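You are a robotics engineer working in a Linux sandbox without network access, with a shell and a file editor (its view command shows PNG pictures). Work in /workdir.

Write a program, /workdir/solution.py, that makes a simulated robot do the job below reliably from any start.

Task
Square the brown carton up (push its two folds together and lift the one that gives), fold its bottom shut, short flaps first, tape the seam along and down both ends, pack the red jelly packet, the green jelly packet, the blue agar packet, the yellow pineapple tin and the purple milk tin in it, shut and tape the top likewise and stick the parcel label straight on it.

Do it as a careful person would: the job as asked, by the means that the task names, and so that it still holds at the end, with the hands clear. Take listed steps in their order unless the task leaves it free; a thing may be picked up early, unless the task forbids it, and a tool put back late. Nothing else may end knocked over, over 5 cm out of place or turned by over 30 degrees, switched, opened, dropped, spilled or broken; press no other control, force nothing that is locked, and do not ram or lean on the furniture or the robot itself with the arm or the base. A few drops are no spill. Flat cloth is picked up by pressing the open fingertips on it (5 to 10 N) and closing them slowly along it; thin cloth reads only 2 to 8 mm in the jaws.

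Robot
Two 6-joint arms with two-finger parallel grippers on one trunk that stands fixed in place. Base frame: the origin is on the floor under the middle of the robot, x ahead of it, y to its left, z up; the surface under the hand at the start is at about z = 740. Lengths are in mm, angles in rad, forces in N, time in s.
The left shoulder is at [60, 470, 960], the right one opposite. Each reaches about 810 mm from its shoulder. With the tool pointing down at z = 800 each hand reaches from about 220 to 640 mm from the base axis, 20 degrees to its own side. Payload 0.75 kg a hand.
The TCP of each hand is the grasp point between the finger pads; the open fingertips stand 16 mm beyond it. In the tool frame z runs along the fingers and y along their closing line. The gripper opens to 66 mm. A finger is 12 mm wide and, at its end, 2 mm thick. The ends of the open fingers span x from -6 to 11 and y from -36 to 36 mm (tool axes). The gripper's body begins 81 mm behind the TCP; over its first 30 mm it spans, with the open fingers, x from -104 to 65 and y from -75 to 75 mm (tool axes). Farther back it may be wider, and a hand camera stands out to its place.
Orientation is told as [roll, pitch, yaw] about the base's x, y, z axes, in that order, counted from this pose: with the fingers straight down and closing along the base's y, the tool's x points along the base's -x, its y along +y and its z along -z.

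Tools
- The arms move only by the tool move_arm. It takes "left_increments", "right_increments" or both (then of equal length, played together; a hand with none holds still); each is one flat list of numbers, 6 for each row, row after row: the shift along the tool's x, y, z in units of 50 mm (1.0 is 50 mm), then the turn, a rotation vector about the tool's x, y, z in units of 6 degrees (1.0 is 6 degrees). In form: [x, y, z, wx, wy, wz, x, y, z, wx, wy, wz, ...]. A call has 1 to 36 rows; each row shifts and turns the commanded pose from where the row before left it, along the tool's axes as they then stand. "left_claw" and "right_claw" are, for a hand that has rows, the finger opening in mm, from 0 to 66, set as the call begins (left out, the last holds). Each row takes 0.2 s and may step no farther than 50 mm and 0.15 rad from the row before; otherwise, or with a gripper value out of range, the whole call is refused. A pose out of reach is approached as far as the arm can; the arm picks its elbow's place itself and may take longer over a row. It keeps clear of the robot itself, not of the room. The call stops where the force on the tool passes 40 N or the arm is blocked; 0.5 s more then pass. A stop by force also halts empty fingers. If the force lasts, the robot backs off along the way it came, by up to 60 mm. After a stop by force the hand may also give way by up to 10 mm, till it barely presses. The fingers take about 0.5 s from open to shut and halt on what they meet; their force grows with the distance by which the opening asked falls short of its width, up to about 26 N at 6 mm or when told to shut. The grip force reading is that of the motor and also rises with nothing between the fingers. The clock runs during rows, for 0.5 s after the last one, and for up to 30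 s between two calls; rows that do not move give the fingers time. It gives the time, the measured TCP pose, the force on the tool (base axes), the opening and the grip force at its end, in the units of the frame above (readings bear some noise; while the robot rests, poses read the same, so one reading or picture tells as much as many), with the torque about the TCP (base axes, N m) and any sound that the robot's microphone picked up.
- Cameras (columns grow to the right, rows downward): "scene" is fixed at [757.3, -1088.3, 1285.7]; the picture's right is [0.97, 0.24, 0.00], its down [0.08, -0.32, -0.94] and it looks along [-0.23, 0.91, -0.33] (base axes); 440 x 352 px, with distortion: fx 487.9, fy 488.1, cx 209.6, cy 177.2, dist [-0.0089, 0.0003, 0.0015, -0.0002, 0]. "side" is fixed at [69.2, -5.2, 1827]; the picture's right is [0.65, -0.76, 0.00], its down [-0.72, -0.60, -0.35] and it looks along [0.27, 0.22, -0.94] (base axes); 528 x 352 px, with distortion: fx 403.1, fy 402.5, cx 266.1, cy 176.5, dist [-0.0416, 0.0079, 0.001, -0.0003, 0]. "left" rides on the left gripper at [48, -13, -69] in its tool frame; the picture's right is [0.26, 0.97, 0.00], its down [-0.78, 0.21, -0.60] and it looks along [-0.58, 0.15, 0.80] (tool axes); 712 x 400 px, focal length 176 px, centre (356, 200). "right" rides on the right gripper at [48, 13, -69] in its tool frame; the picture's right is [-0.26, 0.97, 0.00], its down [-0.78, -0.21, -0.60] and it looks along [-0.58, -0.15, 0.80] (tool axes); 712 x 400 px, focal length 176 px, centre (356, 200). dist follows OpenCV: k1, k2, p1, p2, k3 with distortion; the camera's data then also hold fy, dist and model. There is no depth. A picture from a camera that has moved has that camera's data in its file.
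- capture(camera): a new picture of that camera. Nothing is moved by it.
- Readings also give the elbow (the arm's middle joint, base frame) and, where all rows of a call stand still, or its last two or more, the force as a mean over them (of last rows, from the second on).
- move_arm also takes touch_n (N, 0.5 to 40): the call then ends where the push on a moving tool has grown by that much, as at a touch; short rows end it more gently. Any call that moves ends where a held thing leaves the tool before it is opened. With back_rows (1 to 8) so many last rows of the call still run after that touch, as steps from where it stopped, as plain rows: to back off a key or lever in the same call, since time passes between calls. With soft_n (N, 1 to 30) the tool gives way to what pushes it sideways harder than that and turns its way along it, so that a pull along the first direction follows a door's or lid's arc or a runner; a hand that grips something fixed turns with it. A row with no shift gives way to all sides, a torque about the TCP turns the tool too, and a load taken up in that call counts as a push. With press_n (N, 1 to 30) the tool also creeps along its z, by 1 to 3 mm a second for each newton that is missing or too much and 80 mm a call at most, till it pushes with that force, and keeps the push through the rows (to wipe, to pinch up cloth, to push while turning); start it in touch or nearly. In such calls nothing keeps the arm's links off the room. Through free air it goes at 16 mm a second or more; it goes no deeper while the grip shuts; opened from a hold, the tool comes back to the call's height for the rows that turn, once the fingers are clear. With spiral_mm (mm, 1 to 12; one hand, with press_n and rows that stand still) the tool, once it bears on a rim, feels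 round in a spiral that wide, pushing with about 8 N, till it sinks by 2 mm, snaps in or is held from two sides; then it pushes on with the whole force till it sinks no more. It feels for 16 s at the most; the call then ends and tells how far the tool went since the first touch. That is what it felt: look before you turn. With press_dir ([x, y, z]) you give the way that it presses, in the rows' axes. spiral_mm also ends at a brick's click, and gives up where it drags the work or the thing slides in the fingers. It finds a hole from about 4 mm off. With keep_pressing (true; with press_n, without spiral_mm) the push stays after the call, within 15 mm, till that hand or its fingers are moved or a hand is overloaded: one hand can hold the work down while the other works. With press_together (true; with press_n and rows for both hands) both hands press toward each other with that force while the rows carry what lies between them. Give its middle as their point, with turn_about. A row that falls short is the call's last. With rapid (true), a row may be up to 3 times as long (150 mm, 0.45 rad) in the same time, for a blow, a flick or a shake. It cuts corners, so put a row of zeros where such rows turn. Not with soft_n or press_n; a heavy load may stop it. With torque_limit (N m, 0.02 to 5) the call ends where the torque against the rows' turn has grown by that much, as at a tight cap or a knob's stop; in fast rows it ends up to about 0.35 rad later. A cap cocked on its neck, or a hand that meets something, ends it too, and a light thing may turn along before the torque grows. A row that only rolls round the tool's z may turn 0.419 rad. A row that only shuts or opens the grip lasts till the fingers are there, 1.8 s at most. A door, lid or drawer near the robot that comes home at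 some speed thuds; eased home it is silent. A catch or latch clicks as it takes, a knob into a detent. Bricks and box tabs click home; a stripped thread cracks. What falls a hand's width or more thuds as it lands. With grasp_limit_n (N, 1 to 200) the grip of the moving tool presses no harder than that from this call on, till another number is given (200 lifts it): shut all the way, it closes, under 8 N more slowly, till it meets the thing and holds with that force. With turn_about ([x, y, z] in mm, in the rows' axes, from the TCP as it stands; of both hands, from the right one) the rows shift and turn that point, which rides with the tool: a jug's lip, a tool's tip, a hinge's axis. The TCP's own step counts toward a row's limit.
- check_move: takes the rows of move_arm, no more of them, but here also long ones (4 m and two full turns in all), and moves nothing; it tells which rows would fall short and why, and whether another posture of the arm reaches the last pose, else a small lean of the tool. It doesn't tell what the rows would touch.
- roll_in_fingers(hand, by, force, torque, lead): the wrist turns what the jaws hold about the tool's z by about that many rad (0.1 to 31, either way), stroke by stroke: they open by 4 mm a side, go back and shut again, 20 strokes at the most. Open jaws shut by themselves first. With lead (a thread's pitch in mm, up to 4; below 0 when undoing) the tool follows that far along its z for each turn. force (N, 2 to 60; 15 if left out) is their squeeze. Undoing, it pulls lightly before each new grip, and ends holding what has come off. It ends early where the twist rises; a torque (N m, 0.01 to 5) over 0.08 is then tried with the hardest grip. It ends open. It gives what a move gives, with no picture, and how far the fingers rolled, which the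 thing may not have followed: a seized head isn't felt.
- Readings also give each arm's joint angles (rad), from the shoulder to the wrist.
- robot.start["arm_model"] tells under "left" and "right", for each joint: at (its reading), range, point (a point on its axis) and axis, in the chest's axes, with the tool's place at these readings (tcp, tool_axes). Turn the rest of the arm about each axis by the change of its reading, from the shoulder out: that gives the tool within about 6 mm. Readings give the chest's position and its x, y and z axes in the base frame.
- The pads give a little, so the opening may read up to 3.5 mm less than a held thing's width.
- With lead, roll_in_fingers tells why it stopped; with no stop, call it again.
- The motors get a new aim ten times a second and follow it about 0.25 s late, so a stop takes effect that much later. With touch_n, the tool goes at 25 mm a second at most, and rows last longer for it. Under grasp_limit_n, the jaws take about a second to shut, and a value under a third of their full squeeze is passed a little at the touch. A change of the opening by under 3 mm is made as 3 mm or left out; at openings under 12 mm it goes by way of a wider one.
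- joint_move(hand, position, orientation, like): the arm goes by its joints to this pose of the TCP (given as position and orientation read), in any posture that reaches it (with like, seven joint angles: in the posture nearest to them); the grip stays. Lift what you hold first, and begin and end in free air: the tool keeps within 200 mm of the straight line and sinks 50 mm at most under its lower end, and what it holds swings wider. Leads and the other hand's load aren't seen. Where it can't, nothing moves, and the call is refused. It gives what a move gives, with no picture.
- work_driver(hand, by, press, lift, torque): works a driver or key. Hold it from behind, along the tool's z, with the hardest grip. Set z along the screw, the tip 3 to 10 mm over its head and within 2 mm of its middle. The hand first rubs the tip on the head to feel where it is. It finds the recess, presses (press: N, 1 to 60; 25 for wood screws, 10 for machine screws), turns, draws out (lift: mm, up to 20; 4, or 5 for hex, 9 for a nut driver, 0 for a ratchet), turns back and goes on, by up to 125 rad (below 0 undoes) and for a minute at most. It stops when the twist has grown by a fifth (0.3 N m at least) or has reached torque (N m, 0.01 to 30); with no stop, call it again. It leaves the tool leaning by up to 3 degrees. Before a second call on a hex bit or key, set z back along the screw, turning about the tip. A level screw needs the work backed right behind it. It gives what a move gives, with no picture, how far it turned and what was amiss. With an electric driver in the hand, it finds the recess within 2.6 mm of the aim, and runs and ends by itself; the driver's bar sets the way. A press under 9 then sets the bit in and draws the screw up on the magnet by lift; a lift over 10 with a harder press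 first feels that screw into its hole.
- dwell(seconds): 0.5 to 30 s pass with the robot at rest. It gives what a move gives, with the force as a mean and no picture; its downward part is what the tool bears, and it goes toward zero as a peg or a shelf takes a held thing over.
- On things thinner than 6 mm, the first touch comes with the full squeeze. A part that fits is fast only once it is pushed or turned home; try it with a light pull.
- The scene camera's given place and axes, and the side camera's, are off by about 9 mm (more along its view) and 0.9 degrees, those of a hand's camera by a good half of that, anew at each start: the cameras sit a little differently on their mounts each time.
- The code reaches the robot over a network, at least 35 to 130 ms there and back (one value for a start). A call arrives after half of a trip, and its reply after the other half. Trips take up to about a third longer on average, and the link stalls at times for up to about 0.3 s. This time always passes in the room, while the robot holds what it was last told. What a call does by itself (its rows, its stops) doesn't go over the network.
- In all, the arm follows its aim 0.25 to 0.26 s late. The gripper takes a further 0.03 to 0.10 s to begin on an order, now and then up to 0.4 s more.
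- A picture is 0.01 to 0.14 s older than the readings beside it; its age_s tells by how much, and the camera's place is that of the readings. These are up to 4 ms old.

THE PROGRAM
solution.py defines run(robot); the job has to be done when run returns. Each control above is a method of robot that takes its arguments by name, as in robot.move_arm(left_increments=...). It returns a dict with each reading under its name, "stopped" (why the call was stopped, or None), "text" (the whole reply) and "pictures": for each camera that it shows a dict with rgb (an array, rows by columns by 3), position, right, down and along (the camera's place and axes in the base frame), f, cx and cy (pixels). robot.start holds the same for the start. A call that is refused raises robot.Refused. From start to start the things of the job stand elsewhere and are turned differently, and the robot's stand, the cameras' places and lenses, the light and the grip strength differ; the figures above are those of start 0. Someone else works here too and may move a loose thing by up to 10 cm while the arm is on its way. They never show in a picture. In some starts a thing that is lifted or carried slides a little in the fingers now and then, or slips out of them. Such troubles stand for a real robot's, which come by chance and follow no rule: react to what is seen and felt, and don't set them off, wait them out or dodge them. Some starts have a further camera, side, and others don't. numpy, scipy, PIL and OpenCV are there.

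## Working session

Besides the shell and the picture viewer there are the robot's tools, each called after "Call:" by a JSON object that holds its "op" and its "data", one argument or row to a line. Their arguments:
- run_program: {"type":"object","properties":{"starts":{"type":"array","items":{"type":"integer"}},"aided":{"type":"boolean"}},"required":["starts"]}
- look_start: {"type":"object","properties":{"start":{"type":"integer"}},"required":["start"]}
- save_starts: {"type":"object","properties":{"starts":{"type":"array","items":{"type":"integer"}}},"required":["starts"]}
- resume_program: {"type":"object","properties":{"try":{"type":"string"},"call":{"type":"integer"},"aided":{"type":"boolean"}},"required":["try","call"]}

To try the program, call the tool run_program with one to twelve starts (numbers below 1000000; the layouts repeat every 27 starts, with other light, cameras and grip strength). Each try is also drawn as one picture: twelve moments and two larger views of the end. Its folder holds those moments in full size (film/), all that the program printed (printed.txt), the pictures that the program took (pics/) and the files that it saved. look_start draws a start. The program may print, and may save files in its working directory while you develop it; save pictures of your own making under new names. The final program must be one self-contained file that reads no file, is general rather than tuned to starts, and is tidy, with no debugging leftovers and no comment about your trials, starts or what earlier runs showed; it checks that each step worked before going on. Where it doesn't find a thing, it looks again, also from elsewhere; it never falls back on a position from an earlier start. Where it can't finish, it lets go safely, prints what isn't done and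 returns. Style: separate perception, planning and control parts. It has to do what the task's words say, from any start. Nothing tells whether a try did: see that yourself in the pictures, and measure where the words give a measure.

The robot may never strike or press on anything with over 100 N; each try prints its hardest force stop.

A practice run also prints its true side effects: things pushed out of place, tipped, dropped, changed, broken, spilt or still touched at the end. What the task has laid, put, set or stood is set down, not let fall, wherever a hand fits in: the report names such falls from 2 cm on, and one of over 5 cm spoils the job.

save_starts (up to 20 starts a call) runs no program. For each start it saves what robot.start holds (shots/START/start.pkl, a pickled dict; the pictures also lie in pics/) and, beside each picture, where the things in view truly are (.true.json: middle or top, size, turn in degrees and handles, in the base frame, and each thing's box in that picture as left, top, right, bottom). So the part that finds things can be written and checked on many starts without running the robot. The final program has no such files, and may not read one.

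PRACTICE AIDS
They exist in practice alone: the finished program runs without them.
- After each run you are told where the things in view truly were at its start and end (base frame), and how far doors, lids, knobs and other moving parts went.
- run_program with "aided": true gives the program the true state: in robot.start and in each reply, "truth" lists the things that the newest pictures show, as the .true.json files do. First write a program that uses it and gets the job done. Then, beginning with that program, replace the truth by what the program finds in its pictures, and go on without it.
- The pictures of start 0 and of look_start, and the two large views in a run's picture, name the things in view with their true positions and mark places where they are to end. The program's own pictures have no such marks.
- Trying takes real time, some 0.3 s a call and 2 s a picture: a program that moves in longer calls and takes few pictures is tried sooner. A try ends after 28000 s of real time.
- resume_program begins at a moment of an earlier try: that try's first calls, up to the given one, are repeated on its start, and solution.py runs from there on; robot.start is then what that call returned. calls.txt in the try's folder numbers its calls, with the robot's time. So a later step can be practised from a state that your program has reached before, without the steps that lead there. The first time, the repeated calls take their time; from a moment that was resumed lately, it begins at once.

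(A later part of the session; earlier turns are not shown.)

```bash
cd /workdir && sed -n 380,700p prog/4_job.py
```

```text
        if found:
            self.box, self.flaps = replace(box, spot=found.spot), tuple(found.values[4:])
        return bool(found)

    def see_box(self, *looks, **options):
        if not self.sees_box(*looks, **options):
            raise Trouble('the box is not to be found')

    def carry_box(self):
        """The fingers stand open astride the upright short flaps: take the box to the work place."""
        arms, start, middle = self.arms, self.box.spot, self.box.middle
        arms.move(pinch(start, middle))
        self.pinch_flaps()
        arms.move(carrying(start, WORK, middle), step=10)
        self.box = Box(WORK, middle)
        arms.move(pinch(WORK, middle - 2), step=5)
        arms.stay(HANDS, 4, claw=30)
        arms.move(pinch(WORK, middle, beyond=45))

    def box_is_near(self, distance, angle):
        return self.box.spot.distance(WORK) < distance and abs(self.box.spot.yaw - WORK.yaw) < angle

    def centre_box(self, flaps, distance=18, angle=6, kind='card'):
        """Bring the box back to the work place if it has strayed from it."""
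        def act(number):
            box = self.box
            if flaps == UPRIGHT:
                arms.travel(pinch(box.spot, box.middle, beyond=50), box.top + 120, claw=44)
                self.carry_box()
            elif flaps == SPLAYED:
                arms.travel(in_corners(box.spot, 130, 32), CARRYING, claw=4)
                arms.move(sliding(box.spot, WORK), step=7)
            else:
                ways = shifting(box, WORK)
                arms.travel(ways[0], box.top + 120, claw=OPEN)
                arms.move(both(ways[1:]), step=8)
            self.box = replace(box, spot=WORK)

        def done():
            self.see_box(flaps, kind=kind)
            return self.box_is_near(distance, angle)
        arms = self.arms
        if not self.box_is_near(distance, angle):
            self.repeat('the box cannot be brought to the work place', act, done)

    def fold_bottom(self):
        def short_flaps(number):
            self.centre_box(self.flaps if number else UPRIGHT)
            arms.travel(firsts(self.box.straddling(OVER_SHORT_FLAP)), 255, claw=OPEN)
            arms.move(self.box.straddling(SHORT_FLAP_IN), step=12)
            arms.stay(HANDS, 11, claw=0, grip=LIGHT)
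            arms.stay(HANDS, 4, claw=50)
            arms.move(self.box.straddling(OFF_SHORT_FLAP), step=15)

        def short_flaps_down():
            self.see_box(*((0, right, 0, left) for right in (90, 10) for left in (90, 10)))
            return min(self.flaps[1::2]) > 74

        def long_flaps(number):
            self.centre_box(self.flaps, 30, 8)
            outside = {hand: outside_long(self.box, hand, 100, 56) for hand in HANDS}
            arms.travel(firsts(outside), 270, claw=4)
            arms.move(outside, step=15)
            arms.move({hand: folding_long(self.box, hand, 0) for hand in HANDS}, step=7)
            self.let_long_flaps_go()
        arms = self.arms
        self.repeat('the short flaps do not stay down', short_flaps, short_flaps_down)
        self.repeat('the long flaps do not fold', long_flaps, self.long_flaps_folded)

    def let_long_flaps_go(self):
        self.arms.wait(5)
        self.arms.move({hand: off_long(self.box, hand) for hand in HANDS}, step=10)

    def long_flaps_folded(self):
        self.see_box(AJAR)
        return min(self.flaps[::2]) > 38

    # ---- Taping ------------------------------------------------------------------------

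    def take_gun(self):
        """Pick the gun up and see how it lies in the fingers."""
        arms = self.arms
        self.ready_gun()
        self.grasp_gun(self.gun, TAPE_GRIP)
        taking = gun_taking(self.gun)
        arms.move({'right': taking[1:-1]}, step=15)
        arms.stay(['right'], 3, claw=0, grip=FIRM)
        arms.move({'right': taking[-1]}, step=15)
        arms.carry('right', Load(GUN_WEIGHT, GUN_MIDDLE))
        self.set_down = partial(self.put_gun_down, rescue=True)
        arms.move({'right': [raised(taking[-1], 40), gun_upright(self.gun), SHOWING_GUN]}, step=20, hold=1)
        self.hold = self.search(lambda views: find_hold(views, arms.pose('right')), gun_glance, 290, TRIES)
        self.check_gun()
        if not self.hold or not fit_to_tape(self.hold):
            raise Mishap('the gun lies badly in the fingers')
        arms.carry('right', Load(GUN_WEIGHT, GUN_MIDDLE, self.hold.roller))

    def put_gun_down(self, rescue=False):
        self.lower_gun(lambda slid: gun_taking(self.gun_place, slid)[::-1], self.gun_place, True, rescue)

    def draw_tape(self, number):
        def roll(states, **options):
            arms.move({'right': rolling(box, self.hold, states)}, **options)
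        arms, box = self.arms, self.box
        onto_first_end, up_first_end = on_first_end(arms.grip('right'), number)
        arms.travel({'left': landing(box)[0]}, box.top + 100, claw=OPEN)
        arms.move({'left': landing(box)[1:]}, step=6, spin=3.5)
        roll(to_first_end(box))
        roll(onto_first_end, step=5, hold=3)
        swing = swing_after((arms.pose('right').p - arms.goal('right').p) @ box.spot.U)
        roll(up_first_end, step=6)
        self.hold = self.hold.swung(swing)
        roll(OVER_FIRST_EDGE, step=6)
        roll(ONTO_SEAM, step=4, hold=2)
        roll(SEAM_START, step=7)
        arms.move({'left': making_way(box)}, step=10)
        roll(ALONG_SEAM, step=7)
        arms.move({'left': steadying(box)[:2]}, step=15)
        arms.move({'left': steadying(box)[2:]}, step=4)
        roll(DOWN_SECOND_END, step=5)
        roll(CUTTING, step=5, spin=3)
        roll(OFF_SECOND_END, step=15)
        arms.move({'left': steadying(box)[1::-1]}, step=12)

    def tape(self):
        def act(number):
            kind = 'taped card' if number else 'card'
            self.centre_box(self.flaps, 35, 8, kind)
            self.take_gun()
            self.see_box(self.flaps, kind=kind, hands=['left'])
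            self.draw_tape(number)
            self.arms.move({'right': gun_upright(self.gun_place)}, step=20)
            self.put_gun_down()

        def done():
            if self.gun_astray:
                self.ready_gun()
            self.see_box(SHUT, AJAR, kind='taped card')
            box, views = self.box, self.views

            def taped(more):
                views.extend(more)
                return seam_is_taped(views, box.spot, box.top) and ends_are_taped(views, box.spot, box.top)
            shut = np.mean(self.flaps[::2]) > 66
            return shut and self.search(taped, lambda n: end_glances(box, n), box.top + 45, 2)
        self.repeat('the tape does not hold', act, done, 2 * TRIES)

    # ---- Turning the box over and filling it -------------------------------------------

    def turn_box(self):
        def act(number):
            spot = self.box.spot
            ways = to_corners(spot)
            arms.travel(ways[0], 240, claw=OPEN)
            arms.move(both(ways[1:4]), spin=8)
            arms.move(both(ways[4:]), step=10)
            arms.move(by_corners(spot, STANDING, 0, 35, squeeze=12), hold=2)
            arms.move(turning_over(spot, WORK))
            self.box = replace(self.box, spot=turned_over(WORK))
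            arms.move(by_corners(WORK, SITTING - 2, 180, -35, squeeze=12), step=5)
            arms.move(both(off_corners(WORK)[:2]), step=7)
            arms.move(off_corners(WORK)[2])

        def done():
            """The outline is the same either way up, but the tape shows only on the shut side."""
            self.box = Box(self.box.spot, SITTING)
            self.see_box(UPRIGHT, kind='taped card')
            return not shows_tape(self.views, self.box.spot, STANDING + SITTING)
        arms = self.arms
        self.repeat('the box does not turn over', act, done)
        self.centre_box(UPRIGHT)

    def splay(self):
        def act(number):
            for long in (False, True):
                ways = splaying(self.box, long)
                arms.travel(firsts(ways), 200, claw=4)
                arms.move({hand: w[1:-1] for hand, w in ways.items()}, step=8, hold=5)
                arms.move({hand: w[-1] for hand, w in ways.items()}, step=15)

        def done():
            self.see_box(SPLAYED)
            return max(self.flaps) < -20
        arms = self.arms
        self.repeat('the flaps do not stay out of the way', act, done)

    def see_good(self, good):
        def glances(spot, number):
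            way = picking(good, spot, [])
            return {nearer_hand(spot): glance(way.p, way.R, (0, 0, 85), number)}
        self.goods[good] = self.close_in(sought_good(good), lambda views, spot: find_good(views, good, spot),
                                         glances, self.goods[good], CARRYING)

    def pack(self, good):
        def act(number):
            nonlocal released
            released = False
            self.centre_box(SPLAYED, 30, 9)
            self.see_good(good)
            spot = self.goods[good]
            hand = nearer_hand(spot)
            others = {other: place for other, place in self.goods.items() if other != good}
            way = picking(good, spot, obstacles(others, self.label, self.gun, self.box))
            middle = way.R.T @ (spot.at(height=good.height / 2) - way.p) * (1, 0, 1)
            arms.travel({hand: drawn_back(way, 55)}, 120, claw=opening_for(good))
            arms.move({hand: way}, step=5, touch=BUMP)
            arms.stay([hand], 8, claw=0, grip=GENTLE)
            check_hold(hand)
            arms.carry(hand, Load(1))
            self.set_down = lambda: carry(hand, way)
            arms.move({hand: lifting(hand, way)}, step=30)
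            self.see_box(SPLAYED, hands=[other for other in HANDS if other != hand], afar=True)
            if not self.box_is_near(45, 14):
                raise Mishap('the box has moved')
            carry(hand, packing(self.box, good, middle))
            released = True

        def carry(hand, way):
            check_hold(hand)
            arms.move({hand: over_the_top(hand, arms.goal(hand), raised(way, 50), CARRYING)}, step=30, spin=7)
            arms.move({hand: way}, step=10)
            self.set_down = None
            arms.carry(hand)
            held = arms.gap(hand)
            arms.stay([hand], 3, claw=min(max(held, good.width) + 6, OPEN))
            if arms.gap(hand) < held + 2:
                raise Mishap('the fingers do not open')
            arms.move({hand: [drawn_back(way, 30), highest(hand, way, 190)]}, step=20)

        def check_hold(hand):
            if not -6 < arms.gap(hand) - good.width < 9:
                raise Mishap(f'the fingers do not hold the {good.name}')

        def done():
            self.see_box(SPLAYED, hands=[nearer_hand(self.goods[good])])
            box = self.box
            return shows_in_box(self.views, good, box.spot) or released and self.search(
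                lambda views: shows_in_box(views, good, box.spot), lambda n: box_glance(box.spot, 150, n), 195)
        arms, released = self.arms, False
        self.repeat(f'the {good.name} cannot be packed', act, done, 2 * TRIES)
        del self.goods[good]

    def fill(self):
        self.splay()
        for good in GOODS:
            self.pack(good)

    def fold_top(self):
        def act(number):
            box = self.box
            short = folding_short(box)
            arms.travel(firsts(short), 210, claw=4)
            arms.move({hand: ways[1] for hand, ways in short.items()})
            arms.move({hand: ways[2:] for hand, ways in short.items()}, step=10, hold=10)
            arms.move(off_short(box), step=15)
            arms.move({'right': bridging(box)[:2]}, claw=OPEN)
            arms.move({'right': bridging(box)[2:]}, step=8)
            arms.move({'left': to_far_long(box)}, step=20)
            arms.move({'left': holding_far_long(box)}, step=8)
            arms.move({'right': off_bridge(box)}, step=15)
            arms.move({'right': outside_long(box, 'right', 165, 20)[1]}, claw=4)
            arms.move({'right': folding_long(box, 'right', -60)}, step=8)
            self.let_long_flaps_go()
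        arms = self.arms
        self.see_box(SPLAYED)
        self.centre_box(SPLAYED, 26, 6)
        self.repeat('the flaps do not fold', act, self.long_flaps_folded)

    # ---- The label ---------------------------------------------------------------------

    def see_label(self):
        def glances(spot, number):
            return {'left': glance(spot.at(height=FEEDER), aim(spot.yaw, 30), (0, 0, 90), number)}
        self.label = self.close_in(sought_label(), sought_label().find, glances, self.label, 220)

    def stick_label(self):
        def act(number):
            box = self.box
            self.see_label()
            peel, lay = peeling(self.label), laying_label(box)
            arms.travel({'left': peel[0]}, 170, claw=24)
            arms.move({'left': peel[1]}, step=8)
            arms.stay(['left'], 8, claw=0, grip=FIRM)
            arms.move({'left': peel[2:]}, step=7)
            arms.move({'left': lay[0], 'right': ready_to_dab(box)}, claw={'right': 44})
            arms.move({'left': lay[1:5]}, step=5)
            arms.move({'right': raised(dabbing(box, 28)[0], 45)})
            arms.move({'right': dabbing(box, 28)}, step=5)
            arms.move({'left': lay[5]}, claw=12, hold=3)
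            arms.move({'left': lay[6:]}, step=8)
            arms.move({'right': dabbing(box, -28)}, step=5)
            arms.shift('right', 100 * Z)

        def stuck():
            box = self.box
            sought = sought_label(box.top, range(-90, 90, 6))
            return self.search(lambda views: sought.find(views, box.spot),
                               lambda n: {'right': box_glance(box.spot, box.top, n)['right']}, box.top + 100, TRIES)
        arms = self.arms
        self.see_box(SHUT, kind='taped card')
        self.centre_box(SHUT, 35, 8, 'taped card')
        arms.rest('right')
        label = self.repeat('the label is not on the box', act, stuck)
        arms.rest(*HANDS)
        if abs(wrap(label.yaw - self.box.spot.yaw, 0, 180)) > 10:
            raise Trouble('the label sticks askew')


def run(robot):
    job = Job(robot)
    steps = job.steps()
    for number, (name, step) in enumerate(steps):
        try:
            step()
        except (Trouble, ArithmeticError, ValueError) as trouble:
            job.let_go()
            print(f'Could not {name}: {trouble}.')
            print('Not done:', '; '.join(name for name, _ in steps[number:]) + '.')
            return
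    print('The box is packed, taped and labelled.')
```

```bash
cd /workdir && ls runs | tail -30 && cat dev/harness.py && ls runs/120_start1015 runs/120_start1015/film && cat runs/120_start1015/printed.txt
```

```text
112_start1008
112_start1010
113_start1010
114_start1010
115_start1010
116_start1010
117_start1008
118_start1008
119_start1008
120_start1012
120_start1013
120_start1014
120_start1015
120_start1016
120_start1017
120_start1018
120_start1019
120_start1020
120_start1021
121_start1012
121_start1013
121_start1014
121_start1015
122_start1012
123_start1012
124_start1012
125_start1012
126_start1012
127_start1012
128_start1012

# ---------------------------------------------------------------- development harness
import os, pickle, glob, time, builtins
np.set_printoptions(precision=1, suppress=True, linewidth=220)
def log(*a):
    if os.getcwd().startswith('/workdir/runs'):
        with open('log.txt', 'a') as f: builtins.print(*a, file=f)
    else: builtins.print(*a)
class Spy:
    def __init__(s, robot, n=0):
        s.r = robot; s.start = robot.start; s.n = n; s.Refused = robot.Refused; s.last = robot.start
        s.truth = {t['name']: t for t in robot.start.get('truth', [])}; s.seen = dict(s.truth); s.tag = ''; s.pic = 0
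    def __getattr__(s, name):
        def call(**k):
            r = getattr(s.r, name)(**k); s.n += 1
            if name == 'capture':
                s.seen = {t['name']: t for t in r.get('truth', [])}; s.truth.update(s.seen)
                c = k['camera']; p = r['pictures'][c]
                with open('views.pkl', 'ab') as f:
                    pickle.dump(dict(n=s.n, cam=c, tag=s.tag, seen=s.seen, reply={a: b for a, b in s.last.items() if a not in ('pictures', 'truth', 'text', 'arm_model')}, pic={a: b for a, b in p.items() if a != 'rgb'}), f)
            else: s.last = r
            return r
        return call
_move = Arms.move
def _logged(s, ways, *a, **k):
    err = None
    try: _move(s, ways, *a, **k)
    except Stopped as e: err = e
    r = s.reply; out = []
    for h in ways:
        P = s.pose(h); w = ways[h][-1] if isinstance(ways[h], list) else ways[h]
        out.append(f"{h[0]} {np.round(P.p).astype(int)} e{np.round(P.p - w.p).astype(int)} F{np.round(r[h + '_force']).astype(int)} g{r[h + '_finger_gap']:.0f}/{r[h + '_finger_force']:.0f}")
    log(f"#{s.robot.n} {s.robot.tag}", ' | '.join(out).replace('[ ', '[').replace('  ', ' ').replace('  ', ' '), r.get('heard') or '', 'STOP ' + str(err)[:110] if err else '')
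    if err: raise err
Arms.move = _logged
def fmt(x):
    if isinstance(x, Spot): return '(%.0f,%.0f,%.0f)' % astuple(x)
    if isinstance(x, Fit): return f'{np.round(x.values).astype(int)} m{x.match:.2f} n{x.count} s{x.spread[:3].max():.1f}'
    return str(x)
_bf = best_fit
def best_fit(views, build, guesses, spread, kind, *a, **k):
    f = _bf(views, build, guesses, spread, kind, *a, **k); log('   fit', kind, fmt(f)); return f
WATCH = None
def carton_truth(T):
    t = T.get('brown carton') or dict(centre='', yaw=0, tilt='')
    g = lambda n: '%.0f' % T[n]['now'] if n in T else '?'
    return f"{t['centre']} y{t['yaw']:.0f} t{t['tilt']} sh {g('brown carton right wall')} " + ' '.join(e[0] + ':' + ','.join(g(f'brown carton {w} {e} flap') for w in ('front', 'right', 'back', 'left')) for e in ('bottom', 'top'))
def peek(R, cam='scene'):
    R.capture(camera=cam); T = R.seen
    log('      T', carton_truth(T) if 'gun' not in R.tag else '', *[f"{n}{t['centre']} y{t['yaw']} t{t['tilt']}" for n, t in T.items() if WATCH and any(w in n for w in WATCH) and 'centre' in t and 'yaw' in t])
PEEK = set()
_mv = Arms.move
def _peeking(s, *a, **k):
    try: _mv(s, *a, **k)
    finally:
        if s.robot.tag in PEEK: peek(s.robot)
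Arms.move = _peeking
_lg = Job.let_go
def _let_go(s):
    import sys; log('   LETGO', repr(sys.exc_info()[1])[:100]); _lg(s)
Job.let_go = _let_go
def _watch(name):
    f = globals()[name]
    def g(*a, **k):
        r = f(*a, **k)
        if not r if name != 'shows_tape' else r: log('   CHECK', name, r)
        return r
    globals()[name] = g
for _n in 'shows_in_box seam_is_taped ends_are_taped shows_tape fit_to_tape'.split(): _watch(_n)
def fingerprint(r): return np.r_[r['time'], r['left_position'], r['right_position']]
def develop(robot, stages, resume=None):
    R = Spy(robot); job = Job(R)
    if robot.start['time'] > 0:
        best = None
        for f in sorted(glob.glob('/workdir/runs/*/after_*.pkl'))[-400:]:
            st = pickle.load(open(f, 'rb'))
            if 'print' in st: d = np.abs(st['print'] - fingerprint(robot.start)).sum()
            else:
                try: d = 0.3 + abs(float(open(os.path.dirname(f) + '/calls.txt').readlines()[st['n'] - 1].split()[1]) - robot.start['time'])
                except Exception: continue
            if best is None or d < best[0]: best = (d, f, st)
        d, f, state = best; done = f.split('after_')[1][:-4]; log('RESUMED', f[14:], round(d, 2))
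        if d > 2: print('NO MATCH', d); return
        if done in stages: stages = stages[stages.index(done) + 1:]
        R.n = state['n']; job.calibration.__dict__.update(state['cal'])
        for k, v in state['job'].items(): setattr(job, k, thaw(v))
        for h in HANDS:
            a = job.arms.arm[h]; a.command, q, push, a.drag, load = state['arm'][h]; a.goal = Row(q, push); a.load = Load(*load)
    for name in stages:
        R.tag = name
        try: getattr(job, name.rstrip('12'))()
        except Trouble as e:
            log('TROUBLE', name, repr(e)); print('TROUBLE', name, repr(e)); peek(R); return job
        log('DONE', name, R.n, carton_truth(R.truth)); print(name, R.n, end='; ')
        pickle.dump(dict(n=R.n, print=fingerprint(R.last), cal=job.calibration.__dict__, job={k: freeze(v) for k, v in job.__dict__.items() if k not in ('arms', 'calibration', 'views', 'set_down')},
                         arm={h: (a.command, a.goal.q, a.goal.push, a.drag, astuple(a.load)) for h, a in job.arms.arm.items()}), open(f'after_{name}.pkl', 'wb'))
    return job
def freeze(v):
    if isinstance(v, Box): return ('Box', (freeze(v.spot), v.middle))
    if isinstance(v, (Spot, Good, Hold)): return (type(v).__name__, astuple(v))
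    if isinstance(v, dict): return ('dict', [(freeze(a), freeze(b)) for a, b in v.items()])
    return ('raw', v)
def thaw(v):
    if v[0] == 'Box': return Box(thaw(v[1][0]), v[1][1])
    return v[1] if v[0] == 'raw' else {thaw(a): thaw(b) for a, b in v[1]} if v[0] == 'dict' else globals()[v[0]](*v[1])
runs/120_start1015:
calls.txt
film
film.png
pics
printed.txt
solution.py

runs/120_start1015/film:
00_0s.png
01_29s.png
02_73s.png
03_104s.png
04_131s.png
05_169s.png
06_233s.png
07_298s.png
08_376s.png
09_473s.png
10_617s.png
11_755s.png
Could not fold the top shut: the flaps do not fold.
Not done: fold the top shut; tape the top; put the tape gun back; stick the label on.
```

```bash
cd /workdir && grep -n "def find_box" -A60 prog/1_see.py | head -150
```

```text
677:def find_box(views, guess, middle, looks, kind):
678-    """The opened carton near a guess: values are its spot, its shear and its upper flaps' angles.
679-
680-    looks are the ways in which those flaps may stand.
681-    """
682-    def build(v):
683-        return carton(Spot(*v[:3]), middle, v[3], v[4:])
684-
685-    def search(spots, least):
686-        return best_fit(views, build, [(*astuple(spot), 90, *flaps) for spot in spots for flaps in looks],
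687-                        (20, 20, 10, 8, *[12] * 4), kind, (24, 16, 10, 6, 4, 3), least)
688-    around = [guess.shifted(50 * cos(a), 50 * sin(a), 15 * cos(3 * a)) for a in range(0, 360, 60)]
689-    return search([guess], 0.76) or search([guess.shifted(yaw=a) for a in (0, -20, 20)] + around, 0.66)
690-
691-
692-# ---- Telling whether a step has worked -------------------------------------------------
693-
694-def shows_in_box(views, good, spot):
695-    """Whether a solid patch of the good's colour lies within the box's walls."""
696-    cells = np.array([[spot.at(u, v, FLOOR + good.height) for u in range(-100, 101, 4)] for v in range(-70, 71, 4)])
697-    patches = (((value > 0.7) & shown).astype(np.uint8) for value, shown in
698-               (view.colour_at(good.kind, cells) for view in views))
699-    return any(cv2.morphologyEx(patch, cv2.MORPH_OPEN, np.ones((3, 3), np.uint8)).sum() > 28 for patch in patches)
700-
701-
702-def stands_out(views, here, beside, normal):
703-    """Whether a face has another colour at some of its points than beside them."""
704-    for view in views:
705-        pixels = [view.project(np.array(points)) for points in (here, beside)]
706-        pixels = [p[view.shows(p)] for p in pixels]
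707-        if unit(view.p - here[0]) @ normal > 0.2 and min(map(len, pixels)) > 3:
708-            a, b = (np.log(np.median(view.rgb[tuple(np.rint(p).astype(int).T[::-1])], axis=0) + 3) for p in pixels)
709-            if np.linalg.norm(a - b) > 0.12:
710-                return True
711-    return False
712-
713-
714-def shows_tape(views, spot, top):
715-    """Whether the middle of a level face has the tape's colour."""
716-    points = np.array([spot.at(u, v, top) for u in range(-60, 61, 10) for v in (-10, 10)])
717-    tape = np.concatenate([value[shown] for value, shown in (view.colour_at('tape', points) for view in views)])
718-    return (tape > 0.5).sum() > len(tape) / 2
719-
720-
721-def seam_is_taped(views, spot, top):
722-    """Whether tape lies on both long flaps, all along the seam."""
723-    def patch(u, vs):
724-        return [spot.at(u + du, v, top) for du in range(-15, 16, 5) for v in vs]
725-    return all(stands_out(views, patch(u, (side * 6, side * 10)), patch(u, (side * 46, side * 54)), Z)
726-               for u in (-80, -40, 0, 40, 80) for side in (-1, 1))
727-
728-
729-def ends_are_taped(views, spot, top):
730-    def patch(end, vs):
731-        return [spot.at(end * HALF_LENGTH, v, top - under) for under in range(14, 29, 2) for v in vs]
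732-    return all(stands_out(views, patch(end, (-10, 0, 10)), patch(end, (-54, -44, 44, 54)), end * spot.U)
733-               for end in (-1, 1))
```

View /workdir/runs/120_start1015/film.png

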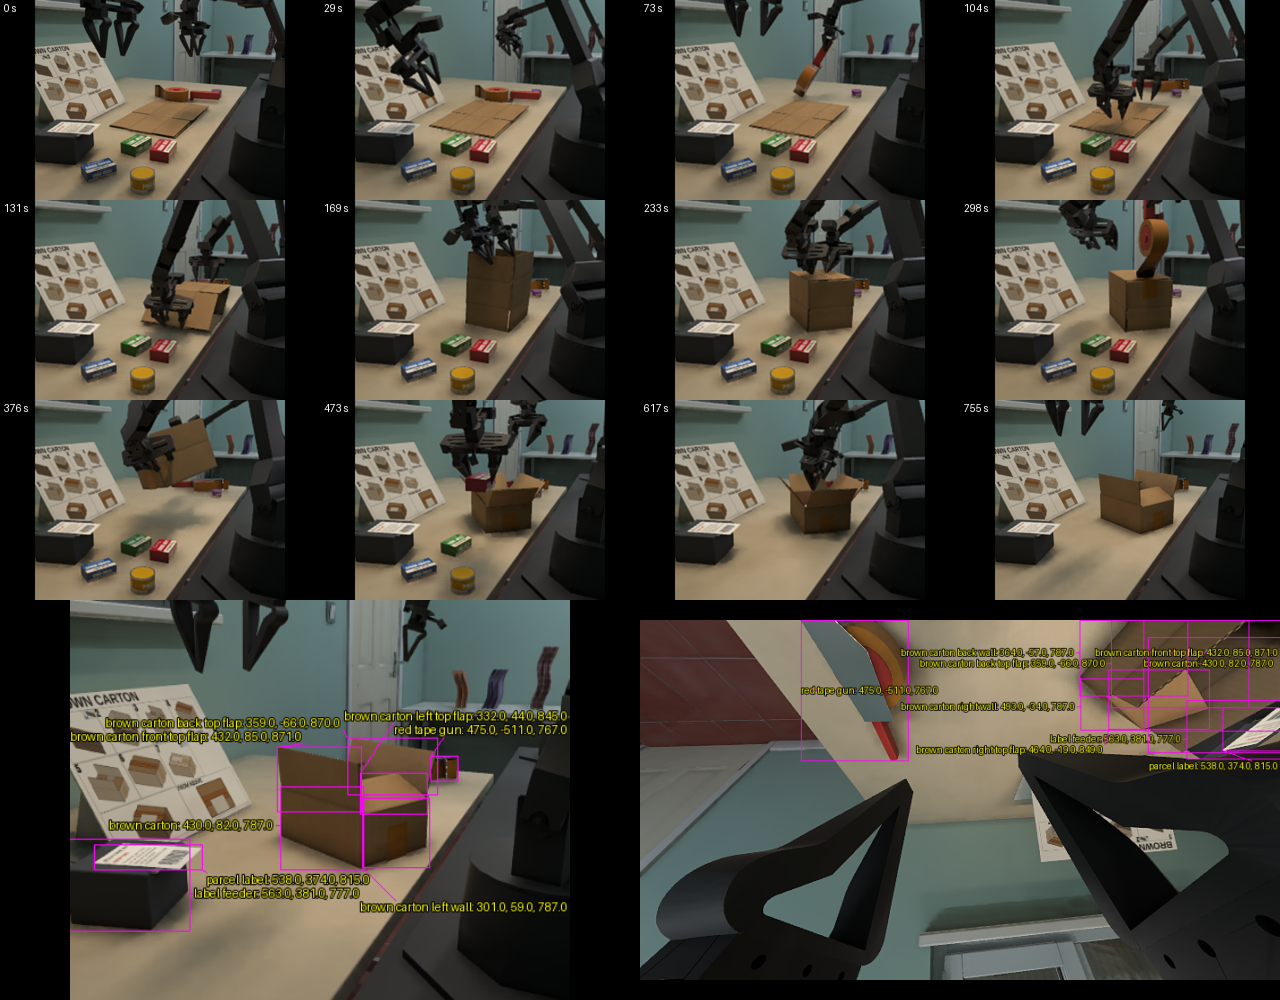

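```bash
cd /workdir && tail -75 runs/120_start1015/calls.txt | cut -c1-170; ls runs/120_start1015/pics | tail -22
```

```text
243 568.1 s capture
244 572.6 s move_arm
245 572.6 s capture
246 574.5 s move_arm
247 577.5 s move_arm
248 580.9 s move_arm
249 583.1 s move_arm
250 585.1 s move_arm
251 585.1 s capture
252 590.0 s move_arm
253 591.8 s move_arm
254 592.9 s move_arm
255 595.1 s move_arm
256 599.6 s move_arm
257 599.7 s capture
258 601.9 s move_arm
259 602.0 s capture
260 602.1 s capture
261 609.6 s move_arm
262 617.5 s move_arm
263 620.9 s move_arm
264 620.9 s capture
265 621.0 s capture
266 627.2 s move_arm
267 628.9 s move_arm
268 636.7 s move_arm
269 638.7 s move_arm
270 642.6 s move_arm
271 644.8 s move_arm
272 649.8 s move_arm
273 656.0 s move_arm
274 661.7 s move_arm
275 663.3 s move_arm
276 667.5 s move_arm
277 669.3 s move_arm
278 671.7 s move_arm
279 673.5 s joint_move
280 676.5 s move_arm
281 678.2 s joint_move
282 681.0 s move_arm
283 681.1 s capture
284 681.2 s capture
285 688.8 s move_arm
286 690.4 s move_arm
287 696.0 s move_arm
288 697.8 s move_arm
289 700.7 s move_arm
290 702.6 s joint_move
291 705.4 s move_arm
292 707.4 s joint_move
293 710.2 s move_arm
294 710.2 s capture
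295 710.3 s capture
296 718.0 s move_arm
297 719.7 s move_arm
298 725.5 s move_arm
299 727.3 s move_arm
300 730.2 s move_arm
301 732.2 s joint_move
302 735.0 s move_arm
303 736.9 s joint_move
304 739.7 s move_arm
305 739.7 s capture
306 739.8 s capture
307 742.9 s move_arm
308 743.0 s capture
309 743.0 s capture
310 746.1 s move_arm
311 746.2 s capture
312 746.3 s capture
313 749.1 s move_arm
314 750.7 s move_arm
315 752.1 s joint_move
316 753.7 s move_arm
317 755.1 s joint_move
308_right.json
308_right.png
327_left.json
327_left.png
328_right.json
328_right.png
339_left.json
339_left.png
340_right.json
340_right.png
351_left.json
351_left.png
352_right.json
352_right.png
354_left.json
354_left.png
355_right.json
355_right.png
357_left.json
357_left.png
358_right.json
358_right.png
```

```bash
cd /workdir && grep -n "^def carton" -A48 prog/1_see.py; for f in runs/1[01]*/log.txt runs/121*/log.txt; do grep -B1 "DONE fold_top" $f | tr '\n' ' ' | cut -c1-220; echo; done | grep . | head -30; sed -n 1,60p prog/1_see.py | grep -n -E "^[A-Z_, ]+ ="
```

```text
226:def carton(spot, middle, shear=90.0, flaps=(0, 0, 0, 0)):
227-    """The carton with its middle so high over the table, or lying on a long wall (None).
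228-
229-    flaps are the upper ones' angles, inward from upright: near, right, far and left.
230-    """
231-    across = WIDTH * vec(cos(shear), sin(shear), 0)
232-    corners = [-X * LENGTH / 2, X * LENGTH / 2, X * LENGTH / 2 + across, -X * LENGTH / 2 + across]
233-    if middle is None:
234-        R, p = about(Z, spot.yaw) @ about(X, 90), spot.at(height=BOARD + 1)
235-    else:
236-        R = about(Z, spot.yaw)
237-        p = spot.at(height=middle) - R @ across / 2
238-    model = []
239-    for i, (corner, way) in enumerate(zip(corners, (0, shear, 180, 180 + shear))):
240-        wall, hinge = R @ about(Z, way), (LONG_HINGE, SHORT_HINGE)[i % 2]
241-        start = p + R @ corner
242-        model.append((WALLS[i % 2], wall, start))
243-        model.append((FLAPS[i % 2], wall @ about(X, -flaps[i]), start + wall @ vec(0, -BOARD / 2, hinge)))
244-        model.append((FLAPS[i % 2], wall @ about(X, -90 if middle == SITTING else 180),
245-                      start + wall @ vec(0, -BOARD / 2, -hinge)))
246-    return model
247-
248-
249-# The tape gun, in its own axes: x along the handle toward the roller, z along the roll's axle.
250-GUN_END, GUN_AXIS, HUB, ROLLER = 153.0, 29.0, (39, 27), vec(144, -33, -5)
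251-GUN_SWAP = 168.0  # between a flipped and an unflipped gun whose handles lie in the same place
252-HANDLE = Prism([(10.2, -12), (10.2, 12), (7.5, 15), (-7.5, 15), (-10.2, 12), (-10.2, -12), (-7.5, -15),
253-                (7.5, -15)], -148.5, -19, 4.0)
254-ROLL_RADIUS = 53.0
255-PLATE = block((-40, 100), (-16, 46), (-29, -26), coloured=False)
256-GUN_PARTS = [drum(36.5, (25.5, 26), *HUB), drum(ROLL_RADIUS, (-25, 24), *HUB, coloured=False), PLATE]
257-ROLL_PARTS = [drum(ROLL_RADIUS, (-25, 24), *HUB), PLATE]
258-
259-
260-def gun(R, p):
261-    return [(HANDLE, R @ np.column_stack([Y, Z, X]), p)] + [(shape, R, p) for shape in GUN_PARTS]
262-
263-
264-def lying_gun(spot, flipped):
265-    """The gun with its roller ahead along the spot's u, or turned end over end."""
266-    return gun(about(Z, spot.yaw) @ about(Y, 180 * flipped), spot.at(height=GUN_AXIS))
267-
268-
269-@dataclass(frozen=True)
270-class Lie:
271-    """A way in which the gun can come to rest: flat, or on the rim of its roll."""
272-    R: np.ndarray
273-    flat: bool
274-    flipped: bool = False
   fit card [397  -5 -52  93  51  87  53  86] m0.99 n375 s0.5 DONE fold_top 322 [466.0, 38.0, 787.0] y-53 t90 sh 88 b:90,90,90,90 t:53,89,52,89 
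   fit card [402  20 -49  93  52  86  54  85] m0.96 n315 s0.5 DONE fold_top 269 [460.0, 75.0, 787.0] y-50 t90 sh 87 b:90,90,90,90 t:53,89,52,89 
   fit card [402  21 -49  93  52  84  53  86] m0.99 n404 s0.5 DONE fold_top 268 [458.0, 72.0, 787.0] y-49 t90 sh 87 b:90,90,90,90 t:53,89,52,89 
   fit card [400  18 -52  93  51  87  53  87] m0.98 n367 s0.5 DONE fold_top 284 [457.0, 63.0, 787.0] y-52 t90 sh 87 b:90,90,90,90 t:53,89,52,89 
   fit card [397   3 -52  93  51  86  52  87] m0.97 n354 s0.5 DONE fold_top 273 [450.0, 56.0, 787.0] y-51 t90 sh 88 b:90,90,90,90 t:53,89,52,89 
   fit card [405  13 -49  93  51  87  52  85] m0.97 n354 s0.5 DONE fold_top 317 [467.0, 63.0, 787.0] y-50 t90 sh 88 b:90,90,90,90 t:53,89,52,89 
   fit card [405  26 -48  93  51  85  53  86] m0.96 n346 s0.5 DONE fold_top 291 [460.0, 76.0, 787.0] y-48 t90 sh 87 b:90,90,90,90 t:53,89,52,89 
   fit card [403  17 -49  93  51  84  53  87] m0.98 n389 s0.5 DONE fold_top 269 [462.0, 74.0, 787.0] y-49 t90 sh 87 b:90,90,90,90 t:53,89,52,89 
   fit card [405  19 -50  93  51  87  54  85] m0.98 n384 s0.5 DONE fold_top 312 [463.0, 73.0, 787.0] y-50 t90 sh 87 b:90,90,90,90 t:53,89,52,89 
   fit card [404  21 -50  93  52  83  53  86] m0.99 n401 s0.5 DONE fold_top 291 [465.0, 71.0, 787.0] y-50 t90 sh 87 b:90,90,90,90 t:53,89,52,89 
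   fit card [399  14 -50  93  51  87  52  85] m0.99 n354 s0.5 DONE fold_top 315 [459.0, 63.0, 787.0] y-51 t90 sh 87 b:90,90,90,90 t:53,89,52,89 
   fit card [396   5 -52  93  51  86  52  85] m0.97 n360 s0.5 DONE fold_top 300 [457.0, 54.0, 787.0] y-51 t90 sh 87 b:90,90,90,90 t:53,89,52,89 
   fit card [399   2 -52  93  51  87  54  85] m0.97 n322 s0.5 DONE fold_top 278 [468.0, 44.0, 787.0] y-53 t90 sh 88 b:90,90,90,90 t:53,89,52,89 
   fit card [395  20 -51  93  51  85  52  86] m0.95 n355 s0.5 DONE fold_top 273 [456.0, 68.0, 787.0] y-51 t90 sh 87 b:90,90,90,90 t:53,89,52,89 
   fit card [397   2 -53  93  51  85  52  85] m0.97 n374 s0.5 DONE fold_top 277 [446.0, 51.0, 787.0] y-52 t90 sh 88 b:90,90,90,90 t:53,89,52,89 
   fit card [409  19 -50  93  51  85  53  87] m0.99 n390 s0.5 DONE fold_top 273 [463.0, 67.0, 787.0] y-50 t90 sh 87 b:90,90,90,90 t:53,89,52,89 
   fit card [395   4 -52  93  51  86  52  86] m0.98 n349 s0.5 DONE fold_top 277 [447.0, 56.0, 787.0] y-51 t90 sh 87 b:90,90,90,90 t:53,89,52,89 
   fit card [403  19 -50  93  51  87  52  85] m0.96 n394 s0.5 DONE fold_top 291 [465.0, 68.0, 787.0] y-50 t90 sh 88 b:90,90,90,90 t:53,89,52,89 
   fit card [398  14 -52  93  51  87  54  85] m0.98 n320 s0.5 DONE fold_top 317 [456.0, 61.0, 787.0] y-52 t90 sh 87 b:90,90,90,90 t:53,89,52,89 
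   fit card [395   1 -52  93  51  86  53  85] m0.98 n330 s0.5 DONE fold_top 277 [458.0, 55.0, 787.0] y-51 t90 sh 87 b:90,90,90,90 t:53,89,52,89 
   fit card [397  14 -51  94  52  87  52  87] m0.96 n342 s0.5 DONE fold_top 272 [455.0, 64.0, 787.0] y-51 t90 sh 87 b:90,90,90,90 t:53,89,52,89 
   fit card [406  20 -52  93  52  83  54  85] m0.99 n353 s0.5 DONE fold_top 272 [466.0, 66.0, 787.0] y-52 t90 sh 87 b:90,90,90,90 t:53,89,52,89 
   fit card [399   2 -52  93  52  87  53  87] m1.00 n353 s0.5 DONE fold_top 277 [456.0, 54.0, 787.0] y-51 t90 sh 87 b:90,90,90,90 t:53,89,52,89 
   fit card [397  19 -50  93  51  84  54  87] m0.99 n352 s0.5 DONE fold_top 287 [456.0, 68.0, 787.0] y-50 t90 sh 87 b:90,90,90,90 t:53,89,52,89 
   fit card [404  20 -51  93  51  86  52  88] m0.97 n359 s0.5 DONE fold_top 286 [452.0, 70.0, 787.0] y-50 t90 sh 87 b:90,90,90,90 t:53,89,52,89 
   fit card [402  18 -50  93  51  87  53  86] m0.99 n388 s0.5 DONE fold_top 308 [456.0, 68.0, 787.0] y-50 t90 sh 87 b:90,90,90,90 t:53,89,52,89 
   fit card [398   4 -52  94  51  85  52  87] m0.95 n361 s0.5 DONE fold_top 324 [449.0, 56.0, 787.0] y-51 t90 sh 87 b:90,90,90,90 t:53,89,52,89 
8:FINGERS_OPEN = ([(0, 116), (130, 130), (305, 136), (322, 160), (190, 400), (0, 400)],
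10:FINGERS_ANY = ([(0, 116), (130, 130), (330, 136), (712, 190), (712, 400), (0, 400)],)
11:CALIBRATION_SPREAD = np.r_[[0.6 * DEG] * 3, [2 * DEG] * 3, [4.0] * 3, [0.35 * DEG] * 3]
12:VIEW_SPREAD = np.r_[[0.4] * 3, [0.08 * DEG] * 3]
13:MAPS_KEPT = 2
```

```bash
cd /workdir && grep -n -E "^[A-Z_, ]+ = " prog/1_see.py; cat dev/dry.py | head -80; cat x/drop.py
```

```text
8:FINGERS_OPEN = ([(0, 116), (130, 130), (305, 136), (322, 160), (190, 400), (0, 400)],
10:FINGERS_ANY = ([(0, 116), (130, 130), (330, 136), (712, 190), (712, 400), (0, 400)],)
11:CALIBRATION_SPREAD = np.r_[[0.6 * DEG] * 3, [2 * DEG] * 3, [4.0] * 3, [0.35 * DEG] * 3]
12:VIEW_SPREAD = np.r_[[0.4] * 3, [0.08 * DEG] * 3]
13:MAPS_KEPT = 2
124:PRINTED = ('red', 'green', 'blue', 'label')
125:COLOURS = {
217:LENGTH, WIDTH, BOARD, FLAP = 210.0, 150.0, 3.5, 75.5
218:LONG_HINGE, SHORT_HINGE = 45.5, 42.0
219:HALF_LENGTH, HALF_WIDTH = LENGTH / 2 + BOARD, WIDTH / 2 + BOARD
220:STANDING, SITTING, FLOOR = LONG_HINGE + FLAP, LONG_HINGE + BOARD / 2, 2 * BOARD
221:WALLS = [block((0, side), (-BOARD, 0), (-hinge, hinge))
223:FLAPS = [block((4, side - 4), (-BOARD / 2, BOARD / 2), (0, FLAP)) for side in (LENGTH, WIDTH)]
236:        R = about(Z, spot.yaw)
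250:GUN_END, GUN_AXIS, HUB, ROLLER = 153.0, 29.0, (39, 27), vec(144, -33, -5)
251:GUN_SWAP = 168.0  # between a flipped and an unflipped gun whose handles lie in the same place
252:HANDLE = Prism([(10.2, -12), (10.2, 12), (7.5, 15), (-7.5, 15), (-10.2, 12), (-10.2, -12), (-7.5, -15),
254:ROLL_RADIUS = 53.0
255:PLATE = block((-40, 100), (-16, 46), (-29, -26), coloured=False)
256:GUN_PARTS = [drum(36.5, (25.5, 26), *HUB), drum(ROLL_RADIUS, (-25, 24), *HUB, coloured=False), PLATE]
257:ROLL_PARTS = [drum(ROLL_RADIUS, (-25, 24), *HUB), PLATE]
278:        R = about(Z, yaw) @ about(Y, pitch) @ self.R
282:LIES = (Lie(np.eye(3), True), Lie(about(Y, 180), True, True),
309:USUAL_HOLD = Hold(53.0, 47.0, 40.0)
334:GOODS = (Good('red jelly packet', 75, 50, 30), Good('green jelly packet', 75, 50, 30),
337:LABEL_LENGTH, LABEL_WIDTH, FEEDER = 114.0, 76.0, 75.0
338:LABEL = [block((-LABEL_LENGTH / 2, LABEL_LENGTH / 2), (-LABEL_WIDTH / 2, LABEL_WIDTH / 2), (-0.2, 0), 4)]
443:            J = np.zeros((len(points), len(prior)))
472:            H = H + Jw @ J - Jw @ C @ (own @ J)
484:CELL, SEARCH_RADIUS = 2.0, 160.0
577:SOUGHT_CARTON = Sought('carton', lambda spot: carton(spot, None, 2.0), 'card', 8, range(-180, 0, 6))
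"""Plays the job on a perfect robot with nominal perception, for reach and clearance."""
exec(open('/workdir/dev/lib.py').read())
def layout(s):
    T={}
    for f in glob.glob(f'/workdir/shots/{s}/pics/*.true.json'):
        d=json.load(open(f)); d=d if isinstance(d,list) else d.get('things',d)
        for t in d: T[t['name']]=t
    S=lambda t,dy=0:Spot(*t['centre'][:2],t['yaw']+dy)
    tin=S(T['purple milk tin']); y0=min(range(-365,-160,50),key=lambda y:abs(y-130-tin.y))
    return dict(goods={g:replace(S(T[g.name]),yaw=0) if g.lid else S(T[g.name]) for g in GOODS},label=S(T['parcel label'],90),
        gun=Spot(510 if tin.x>415 else 460,y0,10).shifted(v=-17),carton=S(T['brown carton']) if 'brown carton' in T else Spot(460,y0+335,-90))
class DryArms(Arms):
    def __init__(s,cal):
        s.arm={h:Arm(h,cal) for h in HANDS}; s.trace=[]; s.tag=''; s.sounds=[]; s.claw=dict.fromkeys(HANDS,66); s.calls=0
        for h in HANDS: s.arm[h].goal=Row(REST*(MIRROR if h=='left' else 1),ZERO)
    def pose(s,h): return forward(h,s.arm[h].goal.q)
    def gap(s,h): return s.claw[h]
    def view(s,h): s.calls+=1
    def wait(s,t): pass
    def jump(s,h,q):
        s.calls+=1; s.arm[h].goal=Row(q,ZERO); s.trace.append((s.tag,[0],{h:s.arm[h].goal.q for h in HANDS},dict(s.claw)))
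    def move(s,ways,step=25.,spin=6.,hold=0,claw=None,grip=None,touch=None):
        if claw is not None: s.claw.update(claw if isinstance(claw,dict) else dict.fromkeys(ways,claw))
        s.calls+=1; f=sys._getframe(); ln=[]
        while f: ln+=[f.f_lineno]*('4_job' in f.f_code.co_filename); f=f.f_back
        for row in plan_rows({h:s.arm[h].goal for h in ways},ways,step,spin):
            for h in ways: s.arm[h].goal=row[h]
            s.trace.append((s.tag,ln,{h:s.arm[h].goal.q for h in HANDS},dict(s.claw)))
exec(open('/workdir/dev/dryjob.py').read())
def hull(g):
    f=[(x,y*(g/2+t),z) for x in(-6,6) for y in(-1,1) for z,t in((16,2),(0,8),(-20,20),(-40,28))]
    return np.array(f+[(x,y,z) for x in(-30,0,30) for y in(-75,0,75) for z in(-81,-110)]+[(-104,y,z) for y in(-30,30) for z in(-85,-130)]+[(65,y,z) for y in(-30,30) for z in(-62,-110)]+[(x,y,z) for x in(-35,35) for y in(-35,35) for z in(-160,-220)],float)
def clear(job,L):
    out={}
    for tag,n,q,claw in job.arms.trace:
        P={h:forward(h,q[h]) for h in HANDS}; H={h:hull(claw[h])@P[h].R.T+P[h].p for h in HANDS}
        def note(k,v):
            if v<out.get((tag,k),(1e9,))[0]: out[tag,k]=(v,n)
        note('hands',np.linalg.norm(H['left'][:,None]-H['right'],axis=2).min()-10)
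        for h in HANDS:
            note(h[0]+' reach',590-np.linalg.norm(P[h].pivots[3]-SHOULDER[h]))
            def boxd(S,half,top): d=np.abs((H[h]-S.at())@about(Z,S.yaw)-[0,0,top/2])-[*half,top/2]; return (np.linalg.norm(np.maximum(d,0),axis=1)+np.minimum(d.max(1),0)).min()
            if 'label' not in tag: note(h[0]+' feeder',boxd(L['label'].shifted(u=12),(72,60),76))
            if tag in BEFORE:
                for g,S in L['goods'].items(): note(h[0]+' '+g.kind,boxd(S,(g.length/2,g.width/2),g.height))
            note(h[0]+' leaflet',(668+(H[h][:,2]-740)*.36-H[h][:,0])[H[h][:,2]<1015].min(initial=999))
            note(h[0]+' platform',boxd(Spot(100,0,0),(100,600),120))
    return out
if __name__=='__main__':
    worst={}
    for s in range(27):
        L=layout(s); job=DryJob(L)
        for name in sys.argv[1].split():
            job.arms.tag=name
            try: getattr(job,name.rstrip('12'))()
            except Trouble as e:
                import traceback; fr=[f for f in traceback.extract_tb(e.__traceback__) if '4_job' in f.filename]
                print(s,name,e,[f.lineno for f in fr]); break
        for k,(v,n) in clear(job,L).items():
            if v<worst.get(k,(1e9,))[0]: worst[k]=(v,s,n)
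    for k,v in worst.items():
        if v[0]<15: print(k,'%.0f layout %d line %s'%v)
    print('calls',job.arms.calls,'rows',len(job.arms.trace))
DROPS=[(-25,0,0,10),(0,-30,0,10),(-25,0,-50,10),(0,20,100,30),(0,-20,-120,30),(25,0,50,10),(20,5,-100,50),(-20,5,120,50),(0,0,0,60),(0,20,150,20),(0,-20,-160,20),(3,0,30,60),(30,0,0,5),(35,0,-60,5),(40,0,80,5),(-10,0,-100,5)]
def _drop(self):
    arms=self.arms; v=variant(); R0=arms.robot
    lean,pitch,yaw,up=DROPS[v%len(DROPS)]
    self.ready_gun(); self.grasp_gun(self.gun,TAPE_GRIP); taking=gun_taking(self.gun)
    arms.move({'right': taking[1:-1]}, step=15); arms.stay(['right'], 3, claw=0, grip=FIRM); arms.move({'right': taking[-1]}, step=15)
    arms.carry('right', Load(GUN_WEIGHT, GUN_MIDDLE))
    arms.move({'right': [raised(taking[-1], 40), gun_upright(self.gun)]}, step=20)
    R=about(Z,yaw)@about(X,lean)@about(Y,pitch)@aim(0,GUN_TILT)
    for x,y in ((500,-540),(470,-540),(440,-560),(400,-560),(540,-540),(480,-400)):
        w=reaching(vec(x,y,TABLE+up+12),R,USUAL_HOLD.roller)
        if within_reach('right',raised(w,40)): break
    with suppress(Mishap): arms.move({'right':[replace(raised(w,40),by_joints=True),w]},step=15)
    arms.carry('right'); arms.stay(['right'],8,claw=66)
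    self.let_go()
_ff=find_fallen_gun
def find_fallen_gun(views):
    lie,pose=_ff(views); g=JOB.arms.robot.truth['red tape gun']
    log('FALLEN',lie and ([l is lie for l in LIES].index(True),np.round(pose[1]+pose[0]@vec(0,17,0)),round(heading(pose[0][:,0]))),'truth',g['centre'],g['yaw'],g['tilt']); return lie,pose
def _over(self):
    global JOB; JOB=self
    self.ready_gun(); log('READY',fmt(self.gun),self.flipped)
Job.drop=_drop; Job.over=_over
```

```bash
cd /workdir && cp -r prog x/prog_v3 && grep -n "^def best_fit" -A32 prog/1_see.py; cat dev/dryjob.py
```

```text
538:def best_fit(views, build, guesses, spread, kind, reaches=(12, 8, 5, 3, 3), least=0.6):
539-    """The best of the fits that begin at these guesses, or None where none is convincing."""
540-    fits = [fit(views, build, guess, spread, kind, reaches) for guess in guesses]
541-    fits = [f for f in fits if f.match >= least and f.count >= 20 and f.spread[:2].max() < 4]
542-    return max(fits, key=lambda f: f.match * f.count ** 0.2, default=None)
543-
544-
545-@dataclass(frozen=True)
546-class Sought:
547-    """A thing on the table: its model at a spot, its colour and the height of its top."""
548-    name: str
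549-    build: Callable
550-    kind: str
551-    height: float
552-    yaws: range = range(-90, 90, 6)
553-
554-    def guess(self, views, near=None, avoid=None):
555-        return likely_spots(views, self.build, self.kind, self.height, near, self.yaws, avoid)
556-
557-    def find(self, views, near):
558-        found = best_fit(views, lambda v: self.build(Spot(*v)), map(astuple, self.guess(views, near)),
559-                         (10, 10, 10), self.kind, (7, 5, 3, 3))
560-        return found and found.spot
561-
562-
563-def sought_gun(flipped):
564-    return Sought('tape gun', lambda spot: lying_gun(spot, flipped), 'gun', GUN_AXIS + 15)
565-
566-
567-def sought_good(good, floor=0.0):
568-    shapes = good.shapes()
569-    return Sought(good.name, lambda spot: standing(shapes, spot, floor), good.kind, floor + good.height,
570-                  range(1) if good.lid else range(-180, 0, 10))
BEFORE='park_gun bring_carton square stand_up fold_bottom tape1 turn_box splay'.split()
def find_box(views,guess,middle,looks,*a,**k): return Fit(np.r_[astuple(guess),90,looks[0]],ZERO,1,99)
def find_lying(views,near,shear): return Fit(np.r_[astuple(near),shear],ZERO,1,99)
def find_gun(views,near,flipped): return near,flipped
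Sought.find=lambda s,views,near:near
def best_fit(views,build,guesses,*a,**k): return Fit(np.array(list(guesses)[0],float),ZERO,1,99)
shows_in_box=seam_is_taped=ends_are_taped=lambda *a:True
shows_tape=lambda *a:False
class DryJob(Job):
    def __init__(s,L):
        globals()['Arms']=lambda r,c:DryArms(c); Job.__init__(s,None); s.__dict__.update(L); s.goods=dict(s.goods)
    def check_gun(s): pass
    def span(s): return 360 if np.linalg.norm(s.arms.arm['left'].goal.push)<16 else 300
    def look(s,ways,height=0):
        try: return Job.look(s,ways,height)
        except Unreachable as e: print('   look:',s.arms.tag,e); raise
    def let_go(s): raise Trouble('let go: %r'%sys.exc_info()[1])
def find_good(views,good,near): return near
DryArms.gap=lambda s,h: s.fake
DryArms.fake=3
_pack=Job.pack
def pack(s,g): s.arms.fake=g.width; _pack(s,g); s.arms.fake=3
Job.pack=pack
log=lambda *a:None

_stay=DryArms.stay
def stay(s,hands,rows,claw=None,grip=None):
    _stay(s,hands,rows,claw,grip)
    if rows==3 and claw and claw>40: s.fake=claw
DryArms.stay=stay
```

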